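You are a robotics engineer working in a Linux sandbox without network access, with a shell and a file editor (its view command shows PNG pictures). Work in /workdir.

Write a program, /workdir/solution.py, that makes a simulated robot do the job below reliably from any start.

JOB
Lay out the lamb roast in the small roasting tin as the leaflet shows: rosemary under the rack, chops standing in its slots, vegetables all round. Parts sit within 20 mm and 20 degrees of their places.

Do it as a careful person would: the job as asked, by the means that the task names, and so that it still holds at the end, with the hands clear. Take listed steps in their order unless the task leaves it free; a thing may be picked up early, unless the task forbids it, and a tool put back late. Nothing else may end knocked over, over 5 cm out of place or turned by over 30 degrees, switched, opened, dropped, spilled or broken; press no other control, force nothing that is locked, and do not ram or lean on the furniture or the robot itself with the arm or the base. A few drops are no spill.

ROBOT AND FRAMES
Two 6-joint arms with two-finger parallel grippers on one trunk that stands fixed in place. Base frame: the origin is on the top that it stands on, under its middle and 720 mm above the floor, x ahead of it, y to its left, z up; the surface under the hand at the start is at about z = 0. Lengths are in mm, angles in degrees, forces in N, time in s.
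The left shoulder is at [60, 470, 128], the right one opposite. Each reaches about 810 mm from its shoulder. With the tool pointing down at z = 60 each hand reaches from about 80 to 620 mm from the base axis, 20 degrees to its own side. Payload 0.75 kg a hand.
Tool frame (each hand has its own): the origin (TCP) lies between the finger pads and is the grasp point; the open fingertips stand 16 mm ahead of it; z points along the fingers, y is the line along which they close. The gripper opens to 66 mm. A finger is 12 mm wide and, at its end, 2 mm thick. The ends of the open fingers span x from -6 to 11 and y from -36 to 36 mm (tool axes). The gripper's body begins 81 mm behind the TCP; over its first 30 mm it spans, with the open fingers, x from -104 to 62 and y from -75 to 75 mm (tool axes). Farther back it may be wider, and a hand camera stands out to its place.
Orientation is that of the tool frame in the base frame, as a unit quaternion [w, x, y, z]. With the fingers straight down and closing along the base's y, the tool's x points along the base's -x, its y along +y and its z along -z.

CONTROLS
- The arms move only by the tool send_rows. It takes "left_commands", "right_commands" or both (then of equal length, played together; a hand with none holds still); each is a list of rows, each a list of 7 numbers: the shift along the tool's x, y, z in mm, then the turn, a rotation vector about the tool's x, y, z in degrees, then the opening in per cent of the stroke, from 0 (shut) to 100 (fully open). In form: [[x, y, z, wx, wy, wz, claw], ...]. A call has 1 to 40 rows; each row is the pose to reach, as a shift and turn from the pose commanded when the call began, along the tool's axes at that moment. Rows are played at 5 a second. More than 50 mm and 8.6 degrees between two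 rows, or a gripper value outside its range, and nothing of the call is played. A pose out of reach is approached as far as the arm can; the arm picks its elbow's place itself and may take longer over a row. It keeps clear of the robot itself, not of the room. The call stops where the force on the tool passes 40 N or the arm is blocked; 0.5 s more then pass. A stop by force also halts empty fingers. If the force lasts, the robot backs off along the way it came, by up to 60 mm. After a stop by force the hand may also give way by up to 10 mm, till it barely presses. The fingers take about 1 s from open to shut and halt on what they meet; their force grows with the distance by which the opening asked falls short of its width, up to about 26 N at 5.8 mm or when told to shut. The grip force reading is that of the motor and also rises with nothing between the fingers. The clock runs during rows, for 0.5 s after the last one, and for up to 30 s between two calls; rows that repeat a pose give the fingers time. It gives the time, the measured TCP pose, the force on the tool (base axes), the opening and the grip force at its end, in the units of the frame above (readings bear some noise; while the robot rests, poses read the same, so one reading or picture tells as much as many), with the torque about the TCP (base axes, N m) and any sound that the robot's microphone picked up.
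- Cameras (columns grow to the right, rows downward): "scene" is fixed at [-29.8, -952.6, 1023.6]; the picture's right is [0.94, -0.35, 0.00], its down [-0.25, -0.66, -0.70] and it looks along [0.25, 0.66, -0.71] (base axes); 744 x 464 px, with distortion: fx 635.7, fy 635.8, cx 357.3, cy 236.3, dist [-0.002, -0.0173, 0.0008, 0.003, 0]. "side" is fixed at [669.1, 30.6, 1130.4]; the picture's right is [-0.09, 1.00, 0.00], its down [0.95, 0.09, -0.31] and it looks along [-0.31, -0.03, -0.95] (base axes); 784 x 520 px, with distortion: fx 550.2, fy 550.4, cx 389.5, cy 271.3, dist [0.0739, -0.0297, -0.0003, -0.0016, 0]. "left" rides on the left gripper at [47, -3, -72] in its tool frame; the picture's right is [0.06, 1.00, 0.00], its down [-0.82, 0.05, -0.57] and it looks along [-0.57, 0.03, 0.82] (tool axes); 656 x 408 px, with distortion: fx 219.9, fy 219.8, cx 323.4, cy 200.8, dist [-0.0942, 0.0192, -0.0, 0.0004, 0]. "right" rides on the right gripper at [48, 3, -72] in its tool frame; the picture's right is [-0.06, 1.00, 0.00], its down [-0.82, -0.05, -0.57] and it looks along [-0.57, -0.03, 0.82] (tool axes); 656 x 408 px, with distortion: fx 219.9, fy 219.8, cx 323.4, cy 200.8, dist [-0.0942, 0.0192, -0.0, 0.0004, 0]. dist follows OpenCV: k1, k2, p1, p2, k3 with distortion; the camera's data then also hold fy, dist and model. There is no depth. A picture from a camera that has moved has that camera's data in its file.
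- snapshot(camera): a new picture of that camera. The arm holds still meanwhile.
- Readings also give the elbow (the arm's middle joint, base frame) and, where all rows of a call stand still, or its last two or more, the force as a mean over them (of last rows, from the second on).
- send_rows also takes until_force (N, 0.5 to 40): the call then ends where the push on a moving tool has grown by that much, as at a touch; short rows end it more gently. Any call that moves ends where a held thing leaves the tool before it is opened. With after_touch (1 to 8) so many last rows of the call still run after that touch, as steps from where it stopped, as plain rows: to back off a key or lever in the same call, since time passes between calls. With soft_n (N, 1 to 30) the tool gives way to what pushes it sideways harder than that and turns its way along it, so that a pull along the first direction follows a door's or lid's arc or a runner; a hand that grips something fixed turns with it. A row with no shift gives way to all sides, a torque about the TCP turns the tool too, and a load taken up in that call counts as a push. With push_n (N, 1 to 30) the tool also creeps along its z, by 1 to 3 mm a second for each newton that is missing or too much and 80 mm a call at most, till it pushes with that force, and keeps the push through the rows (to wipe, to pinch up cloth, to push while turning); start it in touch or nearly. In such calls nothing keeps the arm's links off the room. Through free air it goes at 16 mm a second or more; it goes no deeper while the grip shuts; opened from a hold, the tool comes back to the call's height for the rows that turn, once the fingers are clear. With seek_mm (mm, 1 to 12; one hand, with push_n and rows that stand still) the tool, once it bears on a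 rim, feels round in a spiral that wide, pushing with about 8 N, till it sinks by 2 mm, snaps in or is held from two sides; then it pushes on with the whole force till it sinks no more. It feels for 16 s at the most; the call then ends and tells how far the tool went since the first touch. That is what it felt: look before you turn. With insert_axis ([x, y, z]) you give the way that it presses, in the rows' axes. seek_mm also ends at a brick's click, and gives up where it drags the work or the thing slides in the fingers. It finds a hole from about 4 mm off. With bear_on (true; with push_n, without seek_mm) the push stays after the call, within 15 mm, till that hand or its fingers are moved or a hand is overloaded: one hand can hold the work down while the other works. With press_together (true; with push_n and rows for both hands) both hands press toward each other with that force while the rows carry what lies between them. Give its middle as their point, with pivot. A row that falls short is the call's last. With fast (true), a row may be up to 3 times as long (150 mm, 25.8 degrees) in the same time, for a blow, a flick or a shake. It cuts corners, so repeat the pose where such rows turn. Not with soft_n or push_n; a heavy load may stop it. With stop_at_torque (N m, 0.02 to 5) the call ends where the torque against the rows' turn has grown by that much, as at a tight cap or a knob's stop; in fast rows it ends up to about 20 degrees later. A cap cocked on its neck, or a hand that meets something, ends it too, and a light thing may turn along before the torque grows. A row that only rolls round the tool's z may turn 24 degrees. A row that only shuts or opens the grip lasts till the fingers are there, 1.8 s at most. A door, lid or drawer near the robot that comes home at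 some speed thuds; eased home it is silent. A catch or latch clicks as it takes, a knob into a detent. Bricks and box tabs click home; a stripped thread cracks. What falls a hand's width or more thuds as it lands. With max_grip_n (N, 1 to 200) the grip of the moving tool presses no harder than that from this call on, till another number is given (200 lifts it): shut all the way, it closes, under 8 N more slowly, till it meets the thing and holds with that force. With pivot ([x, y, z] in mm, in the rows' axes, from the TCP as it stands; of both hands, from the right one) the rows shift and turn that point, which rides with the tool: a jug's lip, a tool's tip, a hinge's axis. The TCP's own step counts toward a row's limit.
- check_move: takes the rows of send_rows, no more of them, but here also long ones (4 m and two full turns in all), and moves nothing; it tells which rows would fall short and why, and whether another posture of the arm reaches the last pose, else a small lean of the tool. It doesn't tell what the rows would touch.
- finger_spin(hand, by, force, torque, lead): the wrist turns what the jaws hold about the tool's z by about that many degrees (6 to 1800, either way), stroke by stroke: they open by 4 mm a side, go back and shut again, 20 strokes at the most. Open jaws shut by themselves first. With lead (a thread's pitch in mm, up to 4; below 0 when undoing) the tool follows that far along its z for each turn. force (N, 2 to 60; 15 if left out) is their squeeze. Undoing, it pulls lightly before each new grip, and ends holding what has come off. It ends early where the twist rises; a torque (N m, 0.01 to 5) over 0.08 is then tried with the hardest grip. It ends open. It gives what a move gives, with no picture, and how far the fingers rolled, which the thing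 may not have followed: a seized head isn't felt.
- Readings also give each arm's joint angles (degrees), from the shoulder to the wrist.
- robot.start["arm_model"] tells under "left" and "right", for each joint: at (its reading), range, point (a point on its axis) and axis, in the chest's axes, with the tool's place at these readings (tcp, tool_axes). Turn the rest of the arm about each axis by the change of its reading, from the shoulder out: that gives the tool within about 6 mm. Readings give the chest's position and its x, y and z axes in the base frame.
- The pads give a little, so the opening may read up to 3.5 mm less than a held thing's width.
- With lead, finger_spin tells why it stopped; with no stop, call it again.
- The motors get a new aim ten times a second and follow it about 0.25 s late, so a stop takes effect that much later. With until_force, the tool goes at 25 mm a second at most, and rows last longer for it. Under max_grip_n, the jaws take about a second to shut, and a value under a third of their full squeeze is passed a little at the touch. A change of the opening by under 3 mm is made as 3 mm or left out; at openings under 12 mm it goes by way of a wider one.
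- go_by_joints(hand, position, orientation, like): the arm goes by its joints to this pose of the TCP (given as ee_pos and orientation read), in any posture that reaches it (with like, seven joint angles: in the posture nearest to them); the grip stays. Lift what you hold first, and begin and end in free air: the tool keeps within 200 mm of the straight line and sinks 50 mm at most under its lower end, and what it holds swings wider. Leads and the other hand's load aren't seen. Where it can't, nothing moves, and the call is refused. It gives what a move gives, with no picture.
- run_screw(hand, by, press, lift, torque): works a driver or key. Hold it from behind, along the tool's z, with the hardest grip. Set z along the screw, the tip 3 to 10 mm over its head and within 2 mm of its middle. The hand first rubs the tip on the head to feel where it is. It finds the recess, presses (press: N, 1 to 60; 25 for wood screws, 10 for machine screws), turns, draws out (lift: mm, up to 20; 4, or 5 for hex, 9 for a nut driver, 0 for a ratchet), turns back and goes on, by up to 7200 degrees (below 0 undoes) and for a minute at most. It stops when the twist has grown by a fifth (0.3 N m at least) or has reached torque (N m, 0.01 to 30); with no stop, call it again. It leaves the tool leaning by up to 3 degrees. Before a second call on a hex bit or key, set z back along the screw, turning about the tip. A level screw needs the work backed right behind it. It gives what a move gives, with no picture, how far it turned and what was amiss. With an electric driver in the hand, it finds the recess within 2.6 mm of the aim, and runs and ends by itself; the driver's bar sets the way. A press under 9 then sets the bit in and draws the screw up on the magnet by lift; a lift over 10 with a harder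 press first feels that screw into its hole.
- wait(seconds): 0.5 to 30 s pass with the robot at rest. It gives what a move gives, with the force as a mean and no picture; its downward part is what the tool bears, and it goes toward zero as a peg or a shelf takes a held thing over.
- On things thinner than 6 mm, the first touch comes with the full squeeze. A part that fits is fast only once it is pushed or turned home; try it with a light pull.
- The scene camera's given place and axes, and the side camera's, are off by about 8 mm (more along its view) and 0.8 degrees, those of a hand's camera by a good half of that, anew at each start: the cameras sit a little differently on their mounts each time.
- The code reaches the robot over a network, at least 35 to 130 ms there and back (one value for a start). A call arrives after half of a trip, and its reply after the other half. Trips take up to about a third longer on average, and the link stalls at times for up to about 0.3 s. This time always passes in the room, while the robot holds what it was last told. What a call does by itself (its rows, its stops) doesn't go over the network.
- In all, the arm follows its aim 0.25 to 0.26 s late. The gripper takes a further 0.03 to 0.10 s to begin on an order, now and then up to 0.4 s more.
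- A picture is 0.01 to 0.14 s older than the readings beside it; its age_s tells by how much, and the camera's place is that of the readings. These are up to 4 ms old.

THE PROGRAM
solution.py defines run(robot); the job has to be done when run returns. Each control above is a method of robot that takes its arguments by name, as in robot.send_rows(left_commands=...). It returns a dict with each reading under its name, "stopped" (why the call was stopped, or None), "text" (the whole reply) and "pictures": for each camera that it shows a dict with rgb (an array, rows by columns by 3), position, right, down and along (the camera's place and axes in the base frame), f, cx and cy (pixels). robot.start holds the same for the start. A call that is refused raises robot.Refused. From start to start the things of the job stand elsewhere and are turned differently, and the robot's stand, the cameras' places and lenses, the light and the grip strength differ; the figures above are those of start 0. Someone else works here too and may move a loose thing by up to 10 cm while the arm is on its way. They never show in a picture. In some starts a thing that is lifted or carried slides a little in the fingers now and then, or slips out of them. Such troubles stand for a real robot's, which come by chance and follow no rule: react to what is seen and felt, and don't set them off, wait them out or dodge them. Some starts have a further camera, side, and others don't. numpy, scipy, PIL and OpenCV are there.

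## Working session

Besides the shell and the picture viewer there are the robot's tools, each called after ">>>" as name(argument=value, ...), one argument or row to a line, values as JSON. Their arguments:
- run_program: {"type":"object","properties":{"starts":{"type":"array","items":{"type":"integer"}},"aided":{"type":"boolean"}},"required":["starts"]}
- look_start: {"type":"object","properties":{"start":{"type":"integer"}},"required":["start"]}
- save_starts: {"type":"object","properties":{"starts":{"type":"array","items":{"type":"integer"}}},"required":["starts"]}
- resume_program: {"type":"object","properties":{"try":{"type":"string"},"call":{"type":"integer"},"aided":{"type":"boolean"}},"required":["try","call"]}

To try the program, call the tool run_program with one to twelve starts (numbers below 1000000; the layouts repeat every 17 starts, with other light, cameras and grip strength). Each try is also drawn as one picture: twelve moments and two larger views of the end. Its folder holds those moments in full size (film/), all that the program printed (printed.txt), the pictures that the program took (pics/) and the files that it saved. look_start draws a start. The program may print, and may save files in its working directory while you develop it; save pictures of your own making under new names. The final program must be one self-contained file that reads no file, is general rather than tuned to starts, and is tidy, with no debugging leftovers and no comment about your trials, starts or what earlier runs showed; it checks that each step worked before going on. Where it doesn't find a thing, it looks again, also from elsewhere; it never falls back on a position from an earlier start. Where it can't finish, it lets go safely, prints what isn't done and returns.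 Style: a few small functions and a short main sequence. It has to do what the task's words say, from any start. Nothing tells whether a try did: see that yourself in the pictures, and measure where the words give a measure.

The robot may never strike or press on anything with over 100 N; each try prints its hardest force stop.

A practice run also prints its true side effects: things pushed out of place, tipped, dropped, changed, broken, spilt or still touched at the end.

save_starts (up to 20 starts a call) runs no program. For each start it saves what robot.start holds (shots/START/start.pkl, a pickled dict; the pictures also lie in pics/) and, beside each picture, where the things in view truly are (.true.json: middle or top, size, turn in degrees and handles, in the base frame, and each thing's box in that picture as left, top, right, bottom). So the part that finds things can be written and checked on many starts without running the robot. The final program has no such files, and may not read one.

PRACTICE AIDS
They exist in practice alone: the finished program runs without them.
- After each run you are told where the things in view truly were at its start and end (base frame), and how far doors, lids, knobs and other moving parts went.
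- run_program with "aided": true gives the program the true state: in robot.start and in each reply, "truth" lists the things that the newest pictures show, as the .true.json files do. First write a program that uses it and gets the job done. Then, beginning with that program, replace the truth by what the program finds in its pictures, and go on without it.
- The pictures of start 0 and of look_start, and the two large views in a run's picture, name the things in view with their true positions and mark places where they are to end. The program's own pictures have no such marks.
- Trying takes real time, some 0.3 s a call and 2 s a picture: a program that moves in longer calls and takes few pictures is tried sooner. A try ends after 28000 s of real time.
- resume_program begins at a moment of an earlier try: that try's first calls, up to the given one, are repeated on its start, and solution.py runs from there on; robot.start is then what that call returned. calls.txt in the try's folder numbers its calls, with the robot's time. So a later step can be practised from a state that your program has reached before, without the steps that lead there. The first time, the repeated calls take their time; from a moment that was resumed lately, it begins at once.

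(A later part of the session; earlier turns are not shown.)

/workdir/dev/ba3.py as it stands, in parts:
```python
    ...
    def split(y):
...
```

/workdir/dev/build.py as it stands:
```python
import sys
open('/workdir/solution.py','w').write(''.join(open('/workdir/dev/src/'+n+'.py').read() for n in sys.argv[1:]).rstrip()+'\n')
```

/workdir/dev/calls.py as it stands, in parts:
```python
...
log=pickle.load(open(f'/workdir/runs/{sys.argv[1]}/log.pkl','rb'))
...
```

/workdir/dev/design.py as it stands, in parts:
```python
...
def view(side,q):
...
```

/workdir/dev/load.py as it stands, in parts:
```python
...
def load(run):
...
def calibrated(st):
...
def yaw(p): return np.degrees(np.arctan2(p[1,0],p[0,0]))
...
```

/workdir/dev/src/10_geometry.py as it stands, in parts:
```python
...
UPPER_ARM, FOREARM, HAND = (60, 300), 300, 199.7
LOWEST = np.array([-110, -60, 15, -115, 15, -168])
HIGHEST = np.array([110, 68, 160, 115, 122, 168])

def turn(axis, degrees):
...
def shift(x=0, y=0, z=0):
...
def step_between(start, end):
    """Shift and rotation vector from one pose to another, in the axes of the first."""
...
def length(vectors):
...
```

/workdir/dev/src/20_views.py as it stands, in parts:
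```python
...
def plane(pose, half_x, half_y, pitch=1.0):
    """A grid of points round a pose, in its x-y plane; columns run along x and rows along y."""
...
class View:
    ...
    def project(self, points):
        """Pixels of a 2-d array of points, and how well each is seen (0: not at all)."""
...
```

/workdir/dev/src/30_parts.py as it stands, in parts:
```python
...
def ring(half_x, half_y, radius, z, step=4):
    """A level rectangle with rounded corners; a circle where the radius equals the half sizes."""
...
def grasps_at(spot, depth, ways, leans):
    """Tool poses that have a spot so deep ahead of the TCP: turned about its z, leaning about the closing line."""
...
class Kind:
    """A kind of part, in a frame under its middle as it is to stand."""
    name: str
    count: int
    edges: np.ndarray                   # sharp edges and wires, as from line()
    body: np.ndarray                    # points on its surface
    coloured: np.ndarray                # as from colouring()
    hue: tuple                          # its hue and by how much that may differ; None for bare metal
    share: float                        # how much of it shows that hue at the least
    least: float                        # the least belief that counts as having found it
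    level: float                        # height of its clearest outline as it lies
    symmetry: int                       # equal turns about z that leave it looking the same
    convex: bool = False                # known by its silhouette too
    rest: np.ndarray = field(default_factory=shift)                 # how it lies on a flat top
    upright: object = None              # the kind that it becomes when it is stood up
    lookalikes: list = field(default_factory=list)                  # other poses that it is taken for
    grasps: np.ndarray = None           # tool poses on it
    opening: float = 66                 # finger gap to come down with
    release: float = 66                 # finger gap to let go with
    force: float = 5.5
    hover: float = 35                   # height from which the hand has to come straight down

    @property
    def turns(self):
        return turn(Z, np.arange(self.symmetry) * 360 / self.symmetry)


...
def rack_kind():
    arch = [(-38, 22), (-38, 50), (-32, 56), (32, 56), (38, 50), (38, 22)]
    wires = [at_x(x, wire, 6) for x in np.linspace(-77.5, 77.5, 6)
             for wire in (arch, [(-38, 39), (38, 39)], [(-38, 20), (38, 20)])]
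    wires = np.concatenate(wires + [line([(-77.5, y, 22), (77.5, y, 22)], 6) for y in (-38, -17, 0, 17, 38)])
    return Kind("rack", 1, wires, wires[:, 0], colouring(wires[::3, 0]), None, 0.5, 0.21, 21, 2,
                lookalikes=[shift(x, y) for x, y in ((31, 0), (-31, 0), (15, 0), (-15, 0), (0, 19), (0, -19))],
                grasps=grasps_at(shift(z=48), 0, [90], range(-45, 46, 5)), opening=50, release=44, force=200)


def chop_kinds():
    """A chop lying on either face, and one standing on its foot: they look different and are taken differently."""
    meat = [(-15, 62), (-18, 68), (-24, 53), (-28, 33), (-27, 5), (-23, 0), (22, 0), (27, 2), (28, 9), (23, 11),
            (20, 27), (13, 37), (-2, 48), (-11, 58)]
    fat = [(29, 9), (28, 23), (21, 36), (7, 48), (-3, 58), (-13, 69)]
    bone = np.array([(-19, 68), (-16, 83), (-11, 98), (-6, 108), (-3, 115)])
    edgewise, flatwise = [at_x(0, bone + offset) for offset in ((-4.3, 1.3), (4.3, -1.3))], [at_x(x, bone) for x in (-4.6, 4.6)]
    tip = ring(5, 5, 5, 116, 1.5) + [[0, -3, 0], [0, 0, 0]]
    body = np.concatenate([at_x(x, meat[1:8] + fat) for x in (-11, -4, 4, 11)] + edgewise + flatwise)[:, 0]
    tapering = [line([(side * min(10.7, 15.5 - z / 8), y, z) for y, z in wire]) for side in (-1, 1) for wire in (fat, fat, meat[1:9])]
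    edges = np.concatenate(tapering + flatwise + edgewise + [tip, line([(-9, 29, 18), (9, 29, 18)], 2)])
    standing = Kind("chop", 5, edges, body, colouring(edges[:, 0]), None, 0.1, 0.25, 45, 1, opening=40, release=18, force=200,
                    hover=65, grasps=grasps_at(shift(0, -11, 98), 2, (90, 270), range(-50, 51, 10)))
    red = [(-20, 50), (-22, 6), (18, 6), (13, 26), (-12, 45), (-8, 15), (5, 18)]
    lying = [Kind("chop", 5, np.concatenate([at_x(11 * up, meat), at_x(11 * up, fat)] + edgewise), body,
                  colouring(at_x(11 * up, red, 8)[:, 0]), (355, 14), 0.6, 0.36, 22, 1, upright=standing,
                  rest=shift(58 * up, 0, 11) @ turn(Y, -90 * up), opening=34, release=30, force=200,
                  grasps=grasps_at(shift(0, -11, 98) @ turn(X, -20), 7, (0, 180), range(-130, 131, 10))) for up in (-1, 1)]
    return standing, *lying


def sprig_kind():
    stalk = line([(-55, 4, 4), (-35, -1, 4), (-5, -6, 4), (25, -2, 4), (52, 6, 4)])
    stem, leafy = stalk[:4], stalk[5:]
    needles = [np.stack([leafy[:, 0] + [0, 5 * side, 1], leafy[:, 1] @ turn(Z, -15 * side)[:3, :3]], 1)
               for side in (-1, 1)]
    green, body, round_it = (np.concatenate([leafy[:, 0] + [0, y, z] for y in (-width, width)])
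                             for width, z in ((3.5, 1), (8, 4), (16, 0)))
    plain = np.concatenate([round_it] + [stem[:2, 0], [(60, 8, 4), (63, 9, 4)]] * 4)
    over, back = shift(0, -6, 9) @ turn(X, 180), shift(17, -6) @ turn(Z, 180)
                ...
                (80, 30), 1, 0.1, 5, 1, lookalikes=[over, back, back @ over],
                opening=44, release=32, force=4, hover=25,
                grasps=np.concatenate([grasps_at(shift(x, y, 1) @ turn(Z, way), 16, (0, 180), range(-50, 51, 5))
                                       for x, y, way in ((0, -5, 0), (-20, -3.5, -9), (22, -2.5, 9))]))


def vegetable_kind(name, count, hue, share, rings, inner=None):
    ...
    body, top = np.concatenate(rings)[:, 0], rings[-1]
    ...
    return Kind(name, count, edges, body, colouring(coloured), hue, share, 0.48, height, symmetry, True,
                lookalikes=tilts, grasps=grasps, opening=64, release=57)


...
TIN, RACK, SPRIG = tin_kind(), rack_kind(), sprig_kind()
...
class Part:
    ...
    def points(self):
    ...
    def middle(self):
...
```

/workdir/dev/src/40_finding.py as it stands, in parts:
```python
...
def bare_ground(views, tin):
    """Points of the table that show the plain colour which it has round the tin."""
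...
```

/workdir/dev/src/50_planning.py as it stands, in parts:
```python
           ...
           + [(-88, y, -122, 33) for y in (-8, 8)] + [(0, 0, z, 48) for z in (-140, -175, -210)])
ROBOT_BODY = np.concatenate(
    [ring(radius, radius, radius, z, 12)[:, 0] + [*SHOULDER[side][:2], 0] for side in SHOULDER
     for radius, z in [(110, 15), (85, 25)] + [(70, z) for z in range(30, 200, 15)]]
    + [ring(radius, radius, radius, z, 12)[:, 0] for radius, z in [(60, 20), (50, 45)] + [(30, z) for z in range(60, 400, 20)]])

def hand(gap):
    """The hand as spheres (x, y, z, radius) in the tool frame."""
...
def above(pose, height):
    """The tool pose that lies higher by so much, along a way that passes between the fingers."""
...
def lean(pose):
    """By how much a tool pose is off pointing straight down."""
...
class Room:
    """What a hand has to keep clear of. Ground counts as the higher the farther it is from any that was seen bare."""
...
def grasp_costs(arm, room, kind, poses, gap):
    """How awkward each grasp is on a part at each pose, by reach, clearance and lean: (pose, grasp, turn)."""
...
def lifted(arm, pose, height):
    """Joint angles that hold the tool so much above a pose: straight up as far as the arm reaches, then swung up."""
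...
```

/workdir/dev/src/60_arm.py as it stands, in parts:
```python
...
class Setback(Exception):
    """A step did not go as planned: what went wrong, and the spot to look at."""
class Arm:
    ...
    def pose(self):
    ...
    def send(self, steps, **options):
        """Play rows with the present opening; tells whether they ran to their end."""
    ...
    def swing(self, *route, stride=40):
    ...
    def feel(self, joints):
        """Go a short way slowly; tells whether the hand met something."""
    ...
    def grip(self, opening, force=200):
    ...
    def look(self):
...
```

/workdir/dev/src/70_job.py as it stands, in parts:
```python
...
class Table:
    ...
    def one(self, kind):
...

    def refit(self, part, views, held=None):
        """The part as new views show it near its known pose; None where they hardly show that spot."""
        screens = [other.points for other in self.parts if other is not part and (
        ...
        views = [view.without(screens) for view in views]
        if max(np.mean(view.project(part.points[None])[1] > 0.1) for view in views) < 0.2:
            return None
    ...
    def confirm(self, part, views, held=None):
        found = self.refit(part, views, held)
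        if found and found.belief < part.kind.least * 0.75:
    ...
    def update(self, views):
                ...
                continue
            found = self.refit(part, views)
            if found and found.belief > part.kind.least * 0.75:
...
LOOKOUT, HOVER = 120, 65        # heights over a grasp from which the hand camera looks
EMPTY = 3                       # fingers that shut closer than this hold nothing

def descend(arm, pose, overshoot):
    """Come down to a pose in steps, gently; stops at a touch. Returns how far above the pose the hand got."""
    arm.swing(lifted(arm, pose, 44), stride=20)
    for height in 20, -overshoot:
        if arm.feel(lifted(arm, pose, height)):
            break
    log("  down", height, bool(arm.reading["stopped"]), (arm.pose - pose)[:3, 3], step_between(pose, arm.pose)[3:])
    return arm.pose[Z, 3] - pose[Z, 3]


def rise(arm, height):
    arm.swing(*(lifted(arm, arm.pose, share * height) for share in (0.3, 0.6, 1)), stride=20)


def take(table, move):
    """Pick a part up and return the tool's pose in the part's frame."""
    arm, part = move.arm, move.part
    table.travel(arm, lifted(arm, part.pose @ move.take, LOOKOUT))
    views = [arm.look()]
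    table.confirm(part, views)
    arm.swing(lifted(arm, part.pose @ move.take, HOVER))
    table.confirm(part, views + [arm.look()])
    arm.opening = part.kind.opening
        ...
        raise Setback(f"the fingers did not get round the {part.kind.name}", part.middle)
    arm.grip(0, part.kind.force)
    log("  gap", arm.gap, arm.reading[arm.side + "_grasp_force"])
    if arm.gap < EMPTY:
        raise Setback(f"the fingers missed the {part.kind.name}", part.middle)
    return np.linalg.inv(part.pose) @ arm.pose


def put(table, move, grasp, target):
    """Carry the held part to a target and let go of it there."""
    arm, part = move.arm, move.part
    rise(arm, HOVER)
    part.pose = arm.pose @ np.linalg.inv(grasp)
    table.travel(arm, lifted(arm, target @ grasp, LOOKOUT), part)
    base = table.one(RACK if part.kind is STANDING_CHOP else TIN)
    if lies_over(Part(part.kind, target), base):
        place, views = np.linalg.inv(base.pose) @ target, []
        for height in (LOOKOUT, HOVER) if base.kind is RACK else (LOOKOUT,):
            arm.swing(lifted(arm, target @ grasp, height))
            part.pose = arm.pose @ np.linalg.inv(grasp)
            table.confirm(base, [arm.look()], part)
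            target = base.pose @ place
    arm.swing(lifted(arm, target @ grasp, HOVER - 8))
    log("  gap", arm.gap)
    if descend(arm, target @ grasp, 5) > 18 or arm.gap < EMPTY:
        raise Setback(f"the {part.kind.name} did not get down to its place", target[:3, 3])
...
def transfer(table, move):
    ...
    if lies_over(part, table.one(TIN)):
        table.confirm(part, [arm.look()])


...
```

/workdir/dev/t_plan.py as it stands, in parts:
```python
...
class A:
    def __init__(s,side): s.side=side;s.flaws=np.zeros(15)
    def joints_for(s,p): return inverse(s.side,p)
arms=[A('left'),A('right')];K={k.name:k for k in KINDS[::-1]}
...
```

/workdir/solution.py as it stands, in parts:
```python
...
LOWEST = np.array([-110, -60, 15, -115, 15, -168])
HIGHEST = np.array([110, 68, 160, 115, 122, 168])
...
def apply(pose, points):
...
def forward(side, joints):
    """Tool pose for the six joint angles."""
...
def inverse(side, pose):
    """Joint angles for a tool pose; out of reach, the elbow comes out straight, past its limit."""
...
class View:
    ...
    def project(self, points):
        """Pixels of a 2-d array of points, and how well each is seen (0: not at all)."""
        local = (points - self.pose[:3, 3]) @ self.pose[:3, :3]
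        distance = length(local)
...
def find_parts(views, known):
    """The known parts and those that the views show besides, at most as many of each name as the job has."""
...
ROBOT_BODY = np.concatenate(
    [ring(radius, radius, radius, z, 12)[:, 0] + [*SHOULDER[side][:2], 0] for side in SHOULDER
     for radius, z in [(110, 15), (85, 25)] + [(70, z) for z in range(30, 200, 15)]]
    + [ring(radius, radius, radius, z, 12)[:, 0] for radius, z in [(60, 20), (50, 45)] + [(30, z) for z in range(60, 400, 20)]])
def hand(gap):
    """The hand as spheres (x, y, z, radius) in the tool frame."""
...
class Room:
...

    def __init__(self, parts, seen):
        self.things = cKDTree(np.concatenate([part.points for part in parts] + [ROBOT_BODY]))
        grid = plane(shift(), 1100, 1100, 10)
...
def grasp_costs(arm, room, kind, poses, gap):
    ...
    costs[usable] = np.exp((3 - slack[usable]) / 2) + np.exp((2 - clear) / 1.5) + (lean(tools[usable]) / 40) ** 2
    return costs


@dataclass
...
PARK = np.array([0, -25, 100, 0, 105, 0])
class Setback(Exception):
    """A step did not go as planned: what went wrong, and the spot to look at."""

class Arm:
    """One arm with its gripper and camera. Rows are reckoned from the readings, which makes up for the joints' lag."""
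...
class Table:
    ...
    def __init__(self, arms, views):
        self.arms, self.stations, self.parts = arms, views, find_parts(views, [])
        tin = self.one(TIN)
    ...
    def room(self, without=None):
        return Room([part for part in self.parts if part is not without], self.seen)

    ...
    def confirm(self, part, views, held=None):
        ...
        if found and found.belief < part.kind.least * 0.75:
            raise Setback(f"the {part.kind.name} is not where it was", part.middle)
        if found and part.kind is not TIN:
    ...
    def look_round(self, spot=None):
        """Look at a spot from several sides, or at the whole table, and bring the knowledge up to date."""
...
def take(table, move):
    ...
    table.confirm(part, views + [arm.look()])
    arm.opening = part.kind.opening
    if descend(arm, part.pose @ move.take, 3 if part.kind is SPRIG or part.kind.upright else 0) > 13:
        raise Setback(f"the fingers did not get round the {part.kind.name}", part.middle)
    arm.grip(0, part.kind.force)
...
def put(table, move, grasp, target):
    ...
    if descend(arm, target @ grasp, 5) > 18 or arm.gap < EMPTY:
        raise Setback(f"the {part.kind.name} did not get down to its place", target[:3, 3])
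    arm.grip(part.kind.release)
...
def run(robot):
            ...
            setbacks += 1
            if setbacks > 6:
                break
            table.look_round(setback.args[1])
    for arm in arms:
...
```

View /workdir/view/a.png

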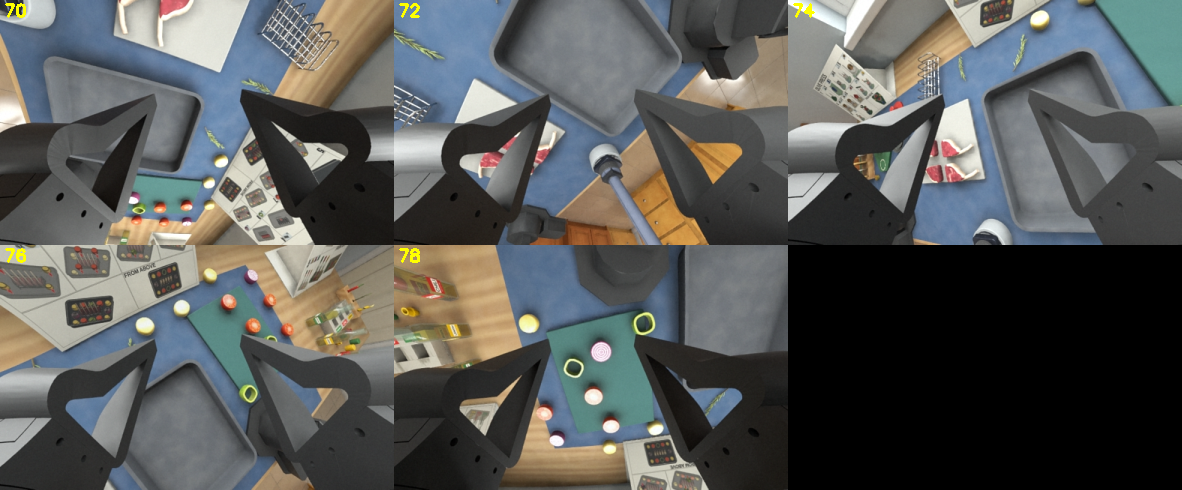

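```bash
cd /workdir/dev
python - <<'E'
import re
def sub(f,a,b,n=1):
    s=open('src/'+f).read(); assert s.count(a)>=1,(f,a); open('src/'+f,'w').write(s.replace(a,b) if n==0 else s.replace(a,b,n))
sub('10_geometry.py','HIGHEST = np.array([110,','HIGHEST = np.array([88,')
sub('50_planning.py','[(110, 15), (85, 25)] + [(70, z)','[(110, 15), (90, 25)] + [(88, z)')
sub('30_parts.py','''grasps=np.concatenate([grasps_at(shift(x, y, 1) @ turn(Z, way), 16, (0, 180), range(-50, 51, 5))
                                       for x, y, way in ((0, -5, 0), (-20, -3.5, -9), (22, -2.5, 9))]))''','''grasps=np.concatenate([grasps_at(shift(x, 0, 1), 16, (0, 180), range(-50, 51, 5)) for x in (0, -20, 22)]))''')
sub('30_parts.py','opening=44, release=32, force=4,','opening=44, width=26, release=32, force=4,')
sub('30_parts.py','opening=50, release=44,','opening=50, width=40, release=44,')
sub('30_parts.py','opening=40, release=18,','opening=40, width=14, release=18,')
sub('30_parts.py','opening=34, release=30,','opening=34, width=14, release=30,')
sub('30_parts.py','opening=64, release=57)','opening=64, width=55, release=57)')
sub('30_parts.py','''    release: float = 66 ''','''    width: float = 66                   # the widest finger gap that means a proper hold
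    release: float = 66 ''')
s=open('src/70_job.py').read()
a=s.index('def descend(');b=s.index('def rise(')
s=s[:a]+'''def descend(arm, pose, overshoot):
    """Come down to a pose gently and return how far above it the hand got.

    The joints' friction feels like a touch too, so only a touch that holds the hand up twice counts.
    """
    for _ in range(4):
        arm.swing(lifted(arm, pose, 44), stride=20)
        if length((arm.pose - above(pose, 44))[:2, 3]) < 1.5:
            break
    stalls = 0
    for height in 20, -overshoot:
        while stalls < 2:
            before = arm.pose[Z, 3]
            if not arm.feel(lifted(arm, pose, height)) or arm.pose[Z, 3] < pose[Z, 3] + 3:
                break
            stalls = stalls + 1 if before - arm.pose[Z, 3] < 2 else 0
    log("  down", stalls, bool(arm.reading["stopped"]), (arm.pose - pose)[:3, 3], step_between(pose, arm.pose)[3:])
    return arm.pose[Z, 3] - pose[Z, 3]


'''+s[b:]
open('src/70_job.py','w').write(s)
sub('70_job.py','''    arm.grip(0, part.kind.force)
    log("  gap", arm.gap, arm.reading[arm.side + "_grasp_force"])
    if arm.gap < EMPTY:
        raise Setback(f"the fingers missed the {part.kind.name}", part.middle)
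''','''    arm.grip(0, part.kind.force)
    for _ in range(4):
        if arm.gap > part.kind.width:
            log("  ease", arm.gap)
            arm.send([step_between(arm.pose, above(arm.pose, 3))] * 6)
    log("  gap", arm.gap, arm.reading[arm.side + "_grasp_force"])
    if not EMPTY < arm.gap < part.kind.width:
        raise Setback(f"the fingers did not close on the {part.kind.name}", part.middle)
''')
sub('70_job.py','''    rise(arm, HOVER)
    part.pose = arm.pose @ np.linalg.inv(grasp)
''','''    rise(arm, HOVER)
    if arm.gap < EMPTY:
        raise Setback(f"the {part.kind.name} did not come along", part.middle)
    part.pose = arm.pose @ np.linalg.inv(grasp)
''')
sub('70_job.py','''            arm.swing(lifted(arm, target @ grasp, height))
            part.pose''','''            arm.swing(lifted(arm, target @ grasp, height), stride=20)
            part.pose''')
sub('70_job.py','''    arm.swing(lifted(arm, target @ grasp, HOVER - 8))
''','''    arm.swing(lifted(arm, target @ grasp, HOVER - 8), stride=20)
''')
sub('70_job.py','if descend(arm, target @ grasp, 5) > 18','if descend(arm, target @ grasp, 5) > 15')
sub('70_job.py','''    def refit(self, part, views, held=None):
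        """The part as new views show it near its known pose; None where they hardly show that spot."""''','''    def refit(self, part, views, share, held=None):
        """The part as new views show it near its known pose; None where they show less than a share of that spot."""''')
sub('70_job.py','''if max(np.mean(view.project(part.points[None])[1] > 0.1) for view in views) < 0.2:''','''if np.any([view.project(part.points[None])[1] > 0.1 for view in views], 0).mean() < share:''')
sub('70_job.py','found = self.refit(part, views, held)','found = self.refit(part, views, 0.1 if part.kind is TIN else 0.2, held)')
sub('70_job.py','found = self.refit(part, views)','found = self.refit(part, views, 0.5 if part.kind in (TIN, RACK) else 0.9)')
sub('70_job.py','''        table.confirm(part, [arm.look()])
''','''        views = [arm.look()]
        table.confirm(table.one(TIN), views)
        table.confirm(part, views)
''')
E
cat t_plan.py; (timeout 560 python t_plan.py 0 1 2 3 4 5 6 7 > c1.txt 2>&1 &  timeout 560 python t_plan.py 8 9 10 11 12 13 14 15 16 > c2.txt 2>&1; wait); cat c1.txt c2.txt | cut -c1-220
```

```text
exec(open('load.py').read())
class A:
    def __init__(s,side): s.side=side;s.flaws=np.zeros(15)
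    def joints_for(s,p): return inverse(s.side,p)
arms=[A('left'),A('right')];K={k.name:k for k in KINDS[::-1]}
PLACES=[(SPRIG,[shift(0,y+3,2.5) for y in(-15,15)]),(RACK,[shift(z=2.5)]),(STANDING_CHOP,[shift(x,0,27) for x in (62,31,0,-31,-62)]),
 (POTATO,[shift(x,y,2.5) for x in(-122,122) for y in(-80,80)]),(TOMATO,[shift(x,y,2.5) for x in(-61,61) for y in(-80,80)]),
 (PEPPER,[shift(0,y,2.5)@turn(Z,45) for y in(-80,80)]),(ONION,[shift(x,0,2.5) for x in(-122,122)])]
for st in map(int,sys.argv[1:]):
    t0=time.time();views,truth,P=calibrated(st);parts=[Part(K[n],p,b) for n,p,b in pickle.load(open(f'parts{st}.pkl','rb'))]
    tin=parts[0];tin.pose=min((tin.pose@t for t in TIN.turns),key=lambda p:min(length(apply(p,np.array([[0,-80,0.]]))[0]-s) for s in SHOULDER.values()))
    bare=bare_ground(views,tin);seen=np.concatenate([bare,plane(tin.pose,160,120,8).reshape(-1,3)]+[p.points for p in parts]);done=[];out=[]
    for kind,places in PLACES:
        for pl in places:
            goal=tin.pose@pl;c=[p for p in parts if p.kind.name==kind.name and p not in done]
            if not c: out.append('-');continue
            part=min(c,key=lambda p:length(p.middle-goal[:3,3]));room=Room([p for p in parts if p is not part],seen);s=kind.name[:2]
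            for leg in range(4):
                m=plan_move(arms,room,bare,part,goal);s+=m.arm.side[0].upper()+('%.0f'%m.cost if m.cost>(4 if length((m.target-goal)[:3,3])<6 else 9) else '');part.pose=m.target;part.kind=kind if m.target[2,2]>.9 else part.kind
                if length((m.target-goal)[:3,3])<6: break
            done.append(part);out.append(s)
    print(st,' '.join(out),'%.0fs'%(time.time()-t0),flush=True)
0 spL spL raL chLL chLL chLL chLL chLL poL poR poR poR toRL toR toRL toR peRL peR onL onR 18s
1 spR8 spL raL chLL chLR chLL chLR chLL poR poR poR poR toR toR toR toR peR peR onR onR 12s
2 spR spR raL chRR chRR chLR chLR chLR poR poR poR poR toR toR toR toR peR peR onR onR 6s
3 spL spL raL chLR chRR chLR chLR chLL poR poR poR poR toR toR toR toR peR peR onR onR 8s
4 spL spL raL chLL chLL chLL chLL chLL poL poL poR poR toL toRL toR toR peR peRL onL onR 12s
5 spL spL raL chLL chLL chLL chLL chLL poL poRL poR - toR toRL toR toR peR peRL onRL onR 18s
6 spL spL raL chLL chLL chLL chLL chLL poL poRL poR poR toR toRL toR toR peR peRL onRL onR 18s
7 spR13 spL raLR chRR chRR chLR chLR chLR poR poR poR poR toR toR toR toR peRR peR onR onR 12s
8 spR5 spL raL chLR chRR chLR chLR chL16LR poR poR poR poR toR toR toR toR peR peR onR onR 11s
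9 spL spL raL chLL chLL chLL chLL chL11L poRL poR poR poR toRL toR toR toR peRL peR onRL onR 21s
10 spL spLL raL chLR chLR chLR chLR chLL poR poR poR poR toR toR toR toR peR peR onR onR 10s
11 spL spL raL chLL chLL chLL chLL chLL poR poRL poR poR toR toRL toR toR peR peR onRL onR 16s
12 spR7 spL raL chLR chLR chLR chLL chL16LL poR poR poR poR toR toR toR toR peR peR onRL onR 14s
13 spL spL raL chLL chR10L chLL chLL chLL poRL poR - - toRL toR toR toR peRL peR onR12 onR 17s
14 spL6 spL raL chLR chLL chLL chLL chLL poL poL poR poR toR toRL toR toR peR peRL onRL onR 19s
15 spL spL9R raL chRR chRR chLR chLR chL17L17LR poR poR poR poR toR toR toR toR peR peR onR onR 9s
16 spL spL raL chLR chLR chLL chLL chLL poR poR poR poR toR toR toR toR peRR peR onRL onR 12s
```

```bash
cd /workdir/dev; cat > src/exp3.py <<'E'


def run(robot):
    import pickle
    arm = Arm(robot, "left"); Arm(robot, "right").swing(PARK); arm.swing(PARK)
    rng = np.random.default_rng(0); out = []
    while len(out) < 900:
        near = len(out) % 3
        p = [rng.uniform(120, 330), rng.uniform(280, 640), rng.uniform(20, 110)] if near else [rng.uniform(60, 260), rng.uniform(-260, 260), rng.uniform(15, 130)]
        a = rng.uniform(0, 360)
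        pose = shift(*p) @ turn(Z, a) @ turn(Y, 180 + rng.uniform(0, 62)) @ turn(Z, rng.choice([0, 180]) + rng.normal(0, 25))
        q = inverse("left", pose)
        if (q < LOWEST).any() or (q > HIGHEST + [15, 0, 0, 0, 0, 0]).any(): continue
        S = hand(34); d = (cKDTree(ROBOT_BODY).query(apply(pose, S[:, :3]))[0] - S[:, 3]).min()
        if d > 45 and q[2] < 145 and q[0] < 80 or d < -35: continue
        up = lifted(arm, pose, 150)
        path = np.r_[np.linspace(arm.joints, up, 8)[1:], np.linspace(up, q, 4)[1:]]
        rows = [[*s, 52] for s in step_between(forward("left", arm.joints), forward("left", path)).tolist()]
        try: t = robot.check_move(left_commands=rows)["text"]
        except robot.Refused as e: t = "REFUSED " + str(e)
        out.append((q, t))
    pickle.dump(out, open("probe.pkl", "wb"))
E
cp ../solution.py solution_dev_backup.py; python build.py 10_geometry 20_views 30_parts 40_finding 50_planning 60_arm exp3
```

```text
(no output)
```

>>> resume_program(
  try="008_start0",
  call=45,
)

```text
start 0: the program ran to its end; ended at 176 s after 902 calls; force stops 0; side effects: none; picture: runs/014_start0/film.png
truly, at the start (base frame, mm): small roasting tin middle [254.0, 62.0, 23.0], turned 0.0 degrees; long rosemary sprig middle [533.0, 291.0, 5.0], turned -33.0 degrees; long rosemary sprig middle [511.0, 57.0, 5.0], turned -77.0 degrees; wire chop rack middle [588.0, 428.0, 29.0], turned 168.0 degrees; lamb chop middle [231.0, 502.0, 23.0], turned -13.0 degrees; lamb chop middle [321.0, 505.0, 23.0], turned -15.0 degrees; lamb chop middle [407.0, 503.0, 23.0], turned -12.0 degrees; lamb chop middle [230.0, 352.0, 23.0], turned 167.0 degrees; lamb chop middle [307.0, 351.0, 23.0], turned 164.0 degrees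; potato round middle [433.0, -231.0, 24.0], turned -164.0 degrees; potato round middle [333.0, -192.0, 24.0], turned -52.0 degrees; potato round middle [588.0, -310.0, 12.0], turned -166.0 degrees; potato round middle [499.0, -442.0, 12.0], turned -177.0 degrees; tomato half middle [301.0, -270.0, 26.0], turned -93.0 degrees; tomato half middle [262.0, -353.0, 26.0], turned 82.0 degrees; tomato half middle [171.0, -325.0, 14.0], turned 4.0 degrees
truly, at the end (base frame, mm): small roasting tin middle [254.0, 62.0, 23.0], turned 0.0 degrees; long rosemary sprig middle [533.0, 291.0, 5.0], turned -33.0 degrees; long rosemary sprig middle [511.0, 57.0, 5.0], turned -77.0 degrees; wire chop rack middle [588.0, 428.0, 29.0], turned 168.0 degrees; lamb chop middle [231.0, 502.0, 23.0], turned -13.0 degrees; lamb chop middle [321.0, 505.0, 23.0], turned -15.0 degrees; lamb chop middle [407.0, 503.0, 23.0], turned -12.0 degrees; lamb chop middle [230.0, 352.0, 23.0], turned 167.0 degrees; lamb chop middle [307.0, 351.0, 23.0], turned 164.0 degrees; potato round middle [433.0, -231.0, 24.0], turned -164.0 degrees; potato round middle [333.0, -192.0, 24.0], turned -52.0 degrees; potato round middle [588.0, -310.0, 12.0], turned -166.0 degrees; potato round middle [499.0, -442.0, 12.0], turned -177.0 degrees; tomato half middle [301.0, -270.0, 26.0], turned -93.0 degrees; tomato half middle [262.0, -353.0, 26.0], turned 82.0 degrees; tomato half middle [171.0, -325.0, 14.0], turned 4.0 degrees
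```

```bash
cd /workdir/dev; cat > t_probe.py <<'E'
exec(open('load.py').read())
import re,collections
D=pickle.load(open('/workdir/runs/014_start0/probe.pkl','rb'))
print(collections.Counter(re.sub(r'[\d.\-]+','#',t)[:160] for q,t in D).most_common(6))
Q=np.array([q for q,t in D]);bad=np.array(['robot' in t for q,t in D]);P=forward('left',Q);near=np.arange(len(D))%3>0
S=hand(34);C=apply(P,S[:,:3]);W=P[:,:3,3]-HAND*P[:,:3,2]
base=np.hypot(C[...,0]-60,C[...,1]-470)-S[:,3];pole=np.hypot(C[...,0],C[...,1])-S[:,3]
for name,m,f in (('base',near,base.min(1)),('basewrist',near,np.hypot(W[:,0]-60,W[:,1]-470)),('q4',near,Q[:,2]),('pole',~near,pole.min(1)),('q1',~near,Q[:,0]),('model',near,(cKDTree(ROBOT_BODY).query(C)[0]-S[:,3]).min(1)),('modelpole',~near,(cKDTree(ROBOT_BODY).query(C)[0]-S[:,3]).min(1))):
    e=np.percentile(f[m],np.linspace(0,100,11));print(name,' '.join('%.0f:%.0f%%'%(b,100*bad[m&(f>=a)&(f<=b)].mean()) for a,b in zip(e,e[1:])))
E
python t_probe.py
```

```text
[('every row is in reach', 560), ("left hand would fall short: row # (row #: the arm would meet the robot's body; short by # mm and # degrees; no clear posture reaches the last pose from here; it", 73), ("left hand would fall short: row # (row #: the arm would meet the robot's body; short by # mm and # degrees; no clear posture reaches the last pose from here)", 67), ('left hand would fall short: row #, #, #, # (row #: joint # at its end (# is at the shoulder); short by # mm and # degrees; another posture of the arm reaches th', 54), ('left hand would fall short: row #, #, #, #, # (row #: joint # at its end (# is at the shoulder); short by # mm and # degrees; another posture of the arm reaches', 38), ("left hand would fall short: row #, # (row #: the arm would meet the robot's body; short by # mm and # degrees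; no clear posture reaches the last pose from here)", 32)]
base 47:83% 65:72% 76:50% 87:43% 98:37% 109:17% 116:22% 123:3% 132:0% 175:0%
basewrist 127:70% 143:50% 158:42% 172:27% 184:27% 196:18% 206:17% 218:18% 240:30% 322:28%
q4 140:15% 143:17% 146:22% 147:13% 149:20% 151:28% 153:42% 155:48% 157:60% 160:62%
pole 6:50% 22:17% 38:3% 51:3% 59:3% 69:3% 83:0% 99:0% 138:0% 282:0%
q1 78:0% 81:0% 83:0% 84:0% 86:3% 88:7% 90:13% 92:10% 96:20% 102:27%
model -15:57% -11:75% -6:67% 2:57% 12:35% 22:20% 29:17% 37:0% 47:0% 87:0%
modelpole -17:40% -6:23% 8:7% 20:7% 28:0% 37:3% 44:0% 57:0% 78:0% 133:0%
```

```bash
cd /workdir/dev; cat >> t_probe.py <<'E'
print()
ok=np.array([('robot' in t) or t.startswith('every') for q,t in D]);m=near&ok;print(m.sum(),bad[m].sum())
def sep(f):
    o=np.argsort(f);b=bad[m][o];err=np.cumsum(~b)+(b.sum()-np.cumsum(b));k=err.argmin();return err[k],f[o][k],f[bad[m]].max(),(f[~bad[m]]<f[bad[m]].max()).sum()
R=[]
for zs in ([-90],[-60],[-120],[-90,-150],[-80,-200],[0,-90]):
  for hy in (0,30,50,65,75):
    for hx in ((0,0),(-20,20),(-60,20),(-90,50),(-50,50)):
      pts=np.array([(x,y,z) for z in zs for x,y in [(0,hy),(0,-hy),(0,hy/2),(0,-hy/2),(hx[0],0),(hx[1],0)]],float);c=apply(P[m],pts)
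      for top in (60,100,130,180,400):
        f=length(np.dstack([c[...,0]-60,c[...,1]-470,np.maximum(c[...,2]-top,0)])).min(1);R.append((*sep(f),zs,hy,hx,top))
for r in sorted(R,key=lambda r:r[0])[:6]: print(r)
print(sep(base.min(1)[m]))
for r in sorted(R,key=lambda r:r[3])[:3]: print(r)
E
python t_probe.py | tail -11
```

```text
560 196
(np.int64(35), np.float64(149.84012910611216), np.float64(201.1768437536781), np.int64(275), [-60], 30, (0, 0), 60)
(np.int64(45), np.float64(147.18401514977816), np.float64(189.9394028892192), np.int64(243), [-60], 30, (-20, 20), 60)
(np.int64(45), np.float64(131.83321694659034), np.float64(189.9394028892192), np.int64(279), [-60], 50, (-20, 20), 60)
(np.int64(46), np.float64(112.40009853826959), np.float64(190.55947291274714), np.int64(289), [0, -90], 50, (0, 0), 60)
(np.int64(46), np.float64(112.40009853826959), np.float64(181.04875580573668), np.int64(294), [0, -90], 50, (0, 0), 130)
(np.int64(46), np.float64(112.0389987124655), np.float64(180.75843867467623), np.int64(272), [0, -90], 50, (-20, 20), 60)
(np.int64(107), np.float64(73.05344598647157), np.float64(120.46093747379386), np.int64(235))
(np.int64(52), np.float64(147.53812463030025), np.float64(168.87132208947241), np.int64(133), [-60], 30, (-60, 20), 60)
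(np.int64(55), np.float64(98.77298263481424), np.float64(128.0234751917258), np.int64(133), [0, -90], 65, (-90, 50), 60)
(np.int64(51), np.float64(91.17050955802333), np.float64(124.15844734948229), np.int64(142), [0, -90], 75, (-90, 50), 60)
```

```bash
cd /workdir/dev; cat >> t_probe.py <<'E'
print()
F={}
for z in (15,0,-30,-60,-90,-120,-160,-200):
  for nm,pts in dict(axis=[(0,0)],y30=[(0,30),(0,-30)],y60=[(0,60),(0,-60),(0,30),(0,-30),(0,0)],cam=[(50,0)],mount=[(-90,0)],box=[(x,y) for x in (-104,-20,62) for y in(-75,0,75)]).items():
    c=apply(P[m],np.array([(x,y,z) for x,y in pts],float))
    for lo,top in ((0,0),(0,30),(0,60),(0,128),(128,128),(0,180),(0,400)):
        F[z,nm,lo,top]=length(np.dstack([c[...,0]-60,c[...,1]-470,c[...,2]-c[...,2].clip(lo,top)])).min(1)
b=bad[m];left=b.copy()
for it in range(5):
    best=max((( (left&(f<np.sort(f[~b])[1])).sum(),k,np.sort(f[~b])[1]) for k,f in F.items()),key=lambda r:r[0]);print(best);left&=~(F[best[1]]<best[2])
print(left.sum(),np.c_[Q[m][left],P[m][left][:,:3,3]][:8].round())
E
python t_probe.py | tail -14
```

```text
(np.int64(133), (-30, 'y30', 0, 0), np.float64(151.71053987967076))
(np.int64(12), (-30, 'y60', 0, 60), np.float64(103.7640857179487))
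(np.int64(8), (-90, 'y30', 0, 60), np.float64(145.14655334391148))
(np.int64(6), (-120, 'box', 0, 180), np.float64(38.06454866693322))
(np.int64(4), (-60, 'y60', 0, 0), np.float64(149.65701473871815))
33 [[ -3. -25. 150.   3.  67.  26. 194. 467.  58.]
 [ 49. -37. 152.  -2.  67. -49. 152. 374.  78.]
 [  3.   4. 135. -10.  90. -29. 189. 499.  68.]
 [ 11. -38. 152.   1.  69.  28. 184. 444.  79.]
 [  7.  -5. 141.  14.  97. 155. 140. 412.  99.]
 [ -1. -10. 139.   2.  84.  12. 192. 466.  77.]
 [ 52. -20. 149. -23.  70. 114. 202. 411.  65.]
 [ 29.  -5. 141.  11.  77.  10. 161. 370.  53.]]
```

```bash
cd /workdir/dev; cat >> t_probe.py <<'E'
print()
for h in (-60,-30,0,20,40,60,90):
    f=(length(C[m]-[60,470,h])-S[:,3]).min(1);e,t,mx,n=sep(f);p=np.percentile(f[b],[90,95,98]);print(h,e,t.round(),p.round(),[(f[~b]<x).sum() for x in p])
E
python t_probe.py | tail -7
```

```text
-60 63 178.0 [178. 182. 187.] [np.int64(46), np.int64(59), np.int64(76)]
-30 56 153.0 [159. 162. 167.] [np.int64(42), np.int64(54), np.int64(73)]
0 54 141.0 [141. 145. 149.] [np.int64(35), np.int64(48), np.int64(74)]
20 52 134.0 [131. 134. 139.] [np.int64(35), np.int64(45), np.int64(73)]
40 54 121.0 [121. 126. 130.] [np.int64(37), np.int64(48), np.int64(69)]
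60 58 116.0 [114. 120. 123.] [np.int64(40), np.int64(66), np.int64(79)]
90 71 98.0 [110. 114. 120.] [np.int64(70), np.int64(84), np.int64(119)]
```

```bash
cd /workdir/dev; python - <<'E'
s=open('src/50_planning.py').read()
a=s.index('ROBOT_BODY =');b=s.index('def hand(')
s=s[:a]+'''BASE = [(np.sqrt(134 ** 2 - (z - 20) ** 2), z) for z in range(5, 135, 10)] + [(70, z) for z in range(140, 200, 15)]
MAST = [(60, 20), (50, 45)] + [(35, z) for z in range(60, 400, 20)]
ROBOT_BODY = np.concatenate([ring(radius, radius, radius, z, 10)[:, 0] + [x, y, 0]
                             for x, y, profile in ((60, 470, BASE), (60, -470, BASE), (0, 0, MAST)) for radius, z in profile])


'''+s[b:]
open('src/50_planning.py','w').write(s)
E
(timeout 560 python t_plan.py 0 1 2 3 4 5 6 7 > c1.txt 2>&1 &  timeout 560 python t_plan.py 8 9 10 11 12 13 14 15 16 > c2.txt 2>&1; wait); cat c1.txt c2.txt | python -c "
import sys,re
for l in sys.stdin: print(l.split()[0],[w for w in l.split()[1:-1] if re.search(r'\d',w)],end='; ')"
```

```text
0 []; 1 ['spR8', 'chL10R']; 2 []; 3 ['chL16LR']; 4 []; 5 []; 6 []; 7 ['spR13']; 8 ['spR5', 'chL16LR']; 9 ['chL31LL']; 10 ['chL16L13R']; 11 []; 12 ['spR7', 'chL16LL']; 13 ['chR10R', 'chL16L11L', 'onR12']; 14 ['spL6']; 15 ['chL17LR']; 16 ['peR30R']; 
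```

```bash
cd /workdir/dev; cat > t_hard.py <<'E'
exec(open('t_plan.py').read().split('for st in')[0])
for st,name in ((9,'chop'),(10,'chop'),(16,'pepper'),(13,'onion'),(7,'sprig'),(13,'chop')):
    parts=[Part(K[n],p,b) for n,p,b in pickle.load(open(f'parts{st}.pkl','rb'))];views,truth,P=calibrated(st);tin=parts[0]
    bare=bare_ground(views,tin);seen=np.concatenate([bare,plane(tin.pose,160,120,8).reshape(-1,3)]+[p.points for p in parts]);R=[]
    for part in [p for p in parts if p.kind.name==name]:
        room=Room([p for p in parts if p is not part and (p.kind.name!=name)],seen);k=part.kind
        c=np.array([grasp_costs(a,room,k,part.pose[None],k.opening)[0] for a in arms]);a,g,t=np.unravel_index(c.argmin(),c.shape)
        T=part.pose@k.turns[t]@k.grasps[g];q=arms[a].joints_for(T);S=hand(k.opening)
        R.append((c.min(),f"{st} {name} {part.middle.round()} yaw {yaw(part.pose):.0f} cost {c.min():.1f} arm {a} lean {lean(T):.0f} q {q.round()} dome {(length(apply(T,S[:,:3])-[60,470*(1-2*a),20])-S[:,3]).min():.0f} tcp {T[:3,3].round()} z {T[:3,2]}"))
    print(max(R)[1])
E
python t_hard.py
```

```text
9 chop [210. 444.  22.] yaw 91 cost 14.3 arm 0 lean 40 q [ 25.  -1. 147. -29.  68. -25.] dome 129 tcp [217. 496.  26.] z [-0.23  0.6  -0.77]
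10 chop [244. 377.  21.] yaw 93 cost 0.1 arm 0 lean 0 q [ 11. -17. 150.   0.  47. -56.] dome 154 tcp [248. 433.  28.] z [ 0. -0. -1.]
16 pepper [ 198. -485.   18.] yaw 12 cost 24.0 arm 1 lean 22 q [ -6.  -9. 147.  -1.  64. 159.] dome 124 tcp [ 199. -486.   27.] z [-0.37  0.02 -0.93]
13 onion [ 442. -527.   12.] yaw 2 cost 0.0 arm 1 lean 2 q [ -7.  18. 108.  -2.  56. -38.] dome 340 tcp [ 444. -525.   20.] z [-0.03 -0.02 -1.  ]
7 sprig [ 533. -224.   10.] yaw 83 cost 9.4 arm 1 lean 20 q [ 35.  60.  34. -15. 100. -49.] dome 505 tcp [ 534. -199.   19.] z [-0.04 -0.34 -0.94]
13 chop [239. 375.  24.] yaw 92 cost 0.1 arm 0 lean 0 q [ 12. -18. 150.   0.  48. -57.] dome 152 tcp [245. 432.  31.] z [ 0. -0. -1.]
```

```bash
cd /workdir/dev; cat > ed.py <<'E'
def sub(f,a,b,n=1):
    f=[x for x in __import__('glob').glob('/workdir/dev/src/'+f+'*.py')][0]
    s=open(f).read(); assert s.count(a)>=1,(f,a); open(f,'w').write(s.replace(a,b) if n==0 else s.replace(a,b,n))
def block(f,a,b,new):
    f=[x for x in __import__('glob').glob('/workdir/dev/src/'+f+'*.py')][0]
    s=open(f).read();i=s.index(a);j=s.index(b,i) if b else len(s);open(f,'w').write(s[:i]+new+s[j:])
E
python - <<'E'
from ed import *
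sub('50','134 ** 2','131 ** 2')
sub('50','''    def __init__(self, parts, seen):
''','''    def __init__(self, parts, seen, shunned):
        self.shunned = shunned
''')
sub('50','''    return costs

''','''    for failed in room.shunned:
        costs += 6 * (np.abs((tools - failed) * [30, 30, 30, 1]).max((-1, -2)) < 8)
    return costs

''')
sub('60','what went wrong, and the spot to look at.','what went wrong, and at which pose of the hand or a part.')
sub('60',"self.pose[:3, 3])","self.pose)")
sub('70','self.parts = arms, views, find_parts(views, [])','self.parts, self.shunned = arms, views, find_parts(views, []), []')
sub('70','is not without], self.seen)','is not without], self.seen, self.shunned)')
sub('70','is not where it was", part.middle)','is not where it was", shift(*part.middle))')
sub('70','''"""Come down to a pose gently and return how far above it the hand got.''','''"""Come down to a pose gently and return by how much the hand misses it; a miss to the side counts double.''')
sub('70','    return arm.pose[Z, 3] - pose[Z, 3]\n','    return length((arm.pose - pose)[:3, 3] * [2, 2, 1])\n')
sub('70','''    arm.opening = part.kind.opening
    if descend(arm, part.pose @ move.take,''','''    arm.opening, aim = part.kind.opening, part.pose @ move.take
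    if descend(arm, aim,''')
sub('70','get round the {part.kind.name}", part.middle)','get round the {part.kind.name}", aim)')
sub('70','close on the {part.kind.name}", part.middle)','close on the {part.kind.name}", aim)')
sub('70','come along", part.middle)','come along", part.pose @ grasp)')
sub('70','to its place", target[:3, 3])','to its place", target @ grasp)')
sub('70','''            table.look_round(setback.args[1])''','''            table.shunned.append(setback.args[1])
            table.look_round(setback.args[1][:3, 3])''')
sub('70','setbacks > 6','setbacks > 9')
E
sed -i 's/if p is not part\],seen)/if p is not part],seen,[])/' t_plan.py
echo 'cd /workdir/dev; python build.py 10_geometry 20_views 30_parts 40_finding 50_planning 60_arm 70_job debug; python -m py_compile ../solution.py' > b.sh; sh b.sh
```

```text
(no output)
```

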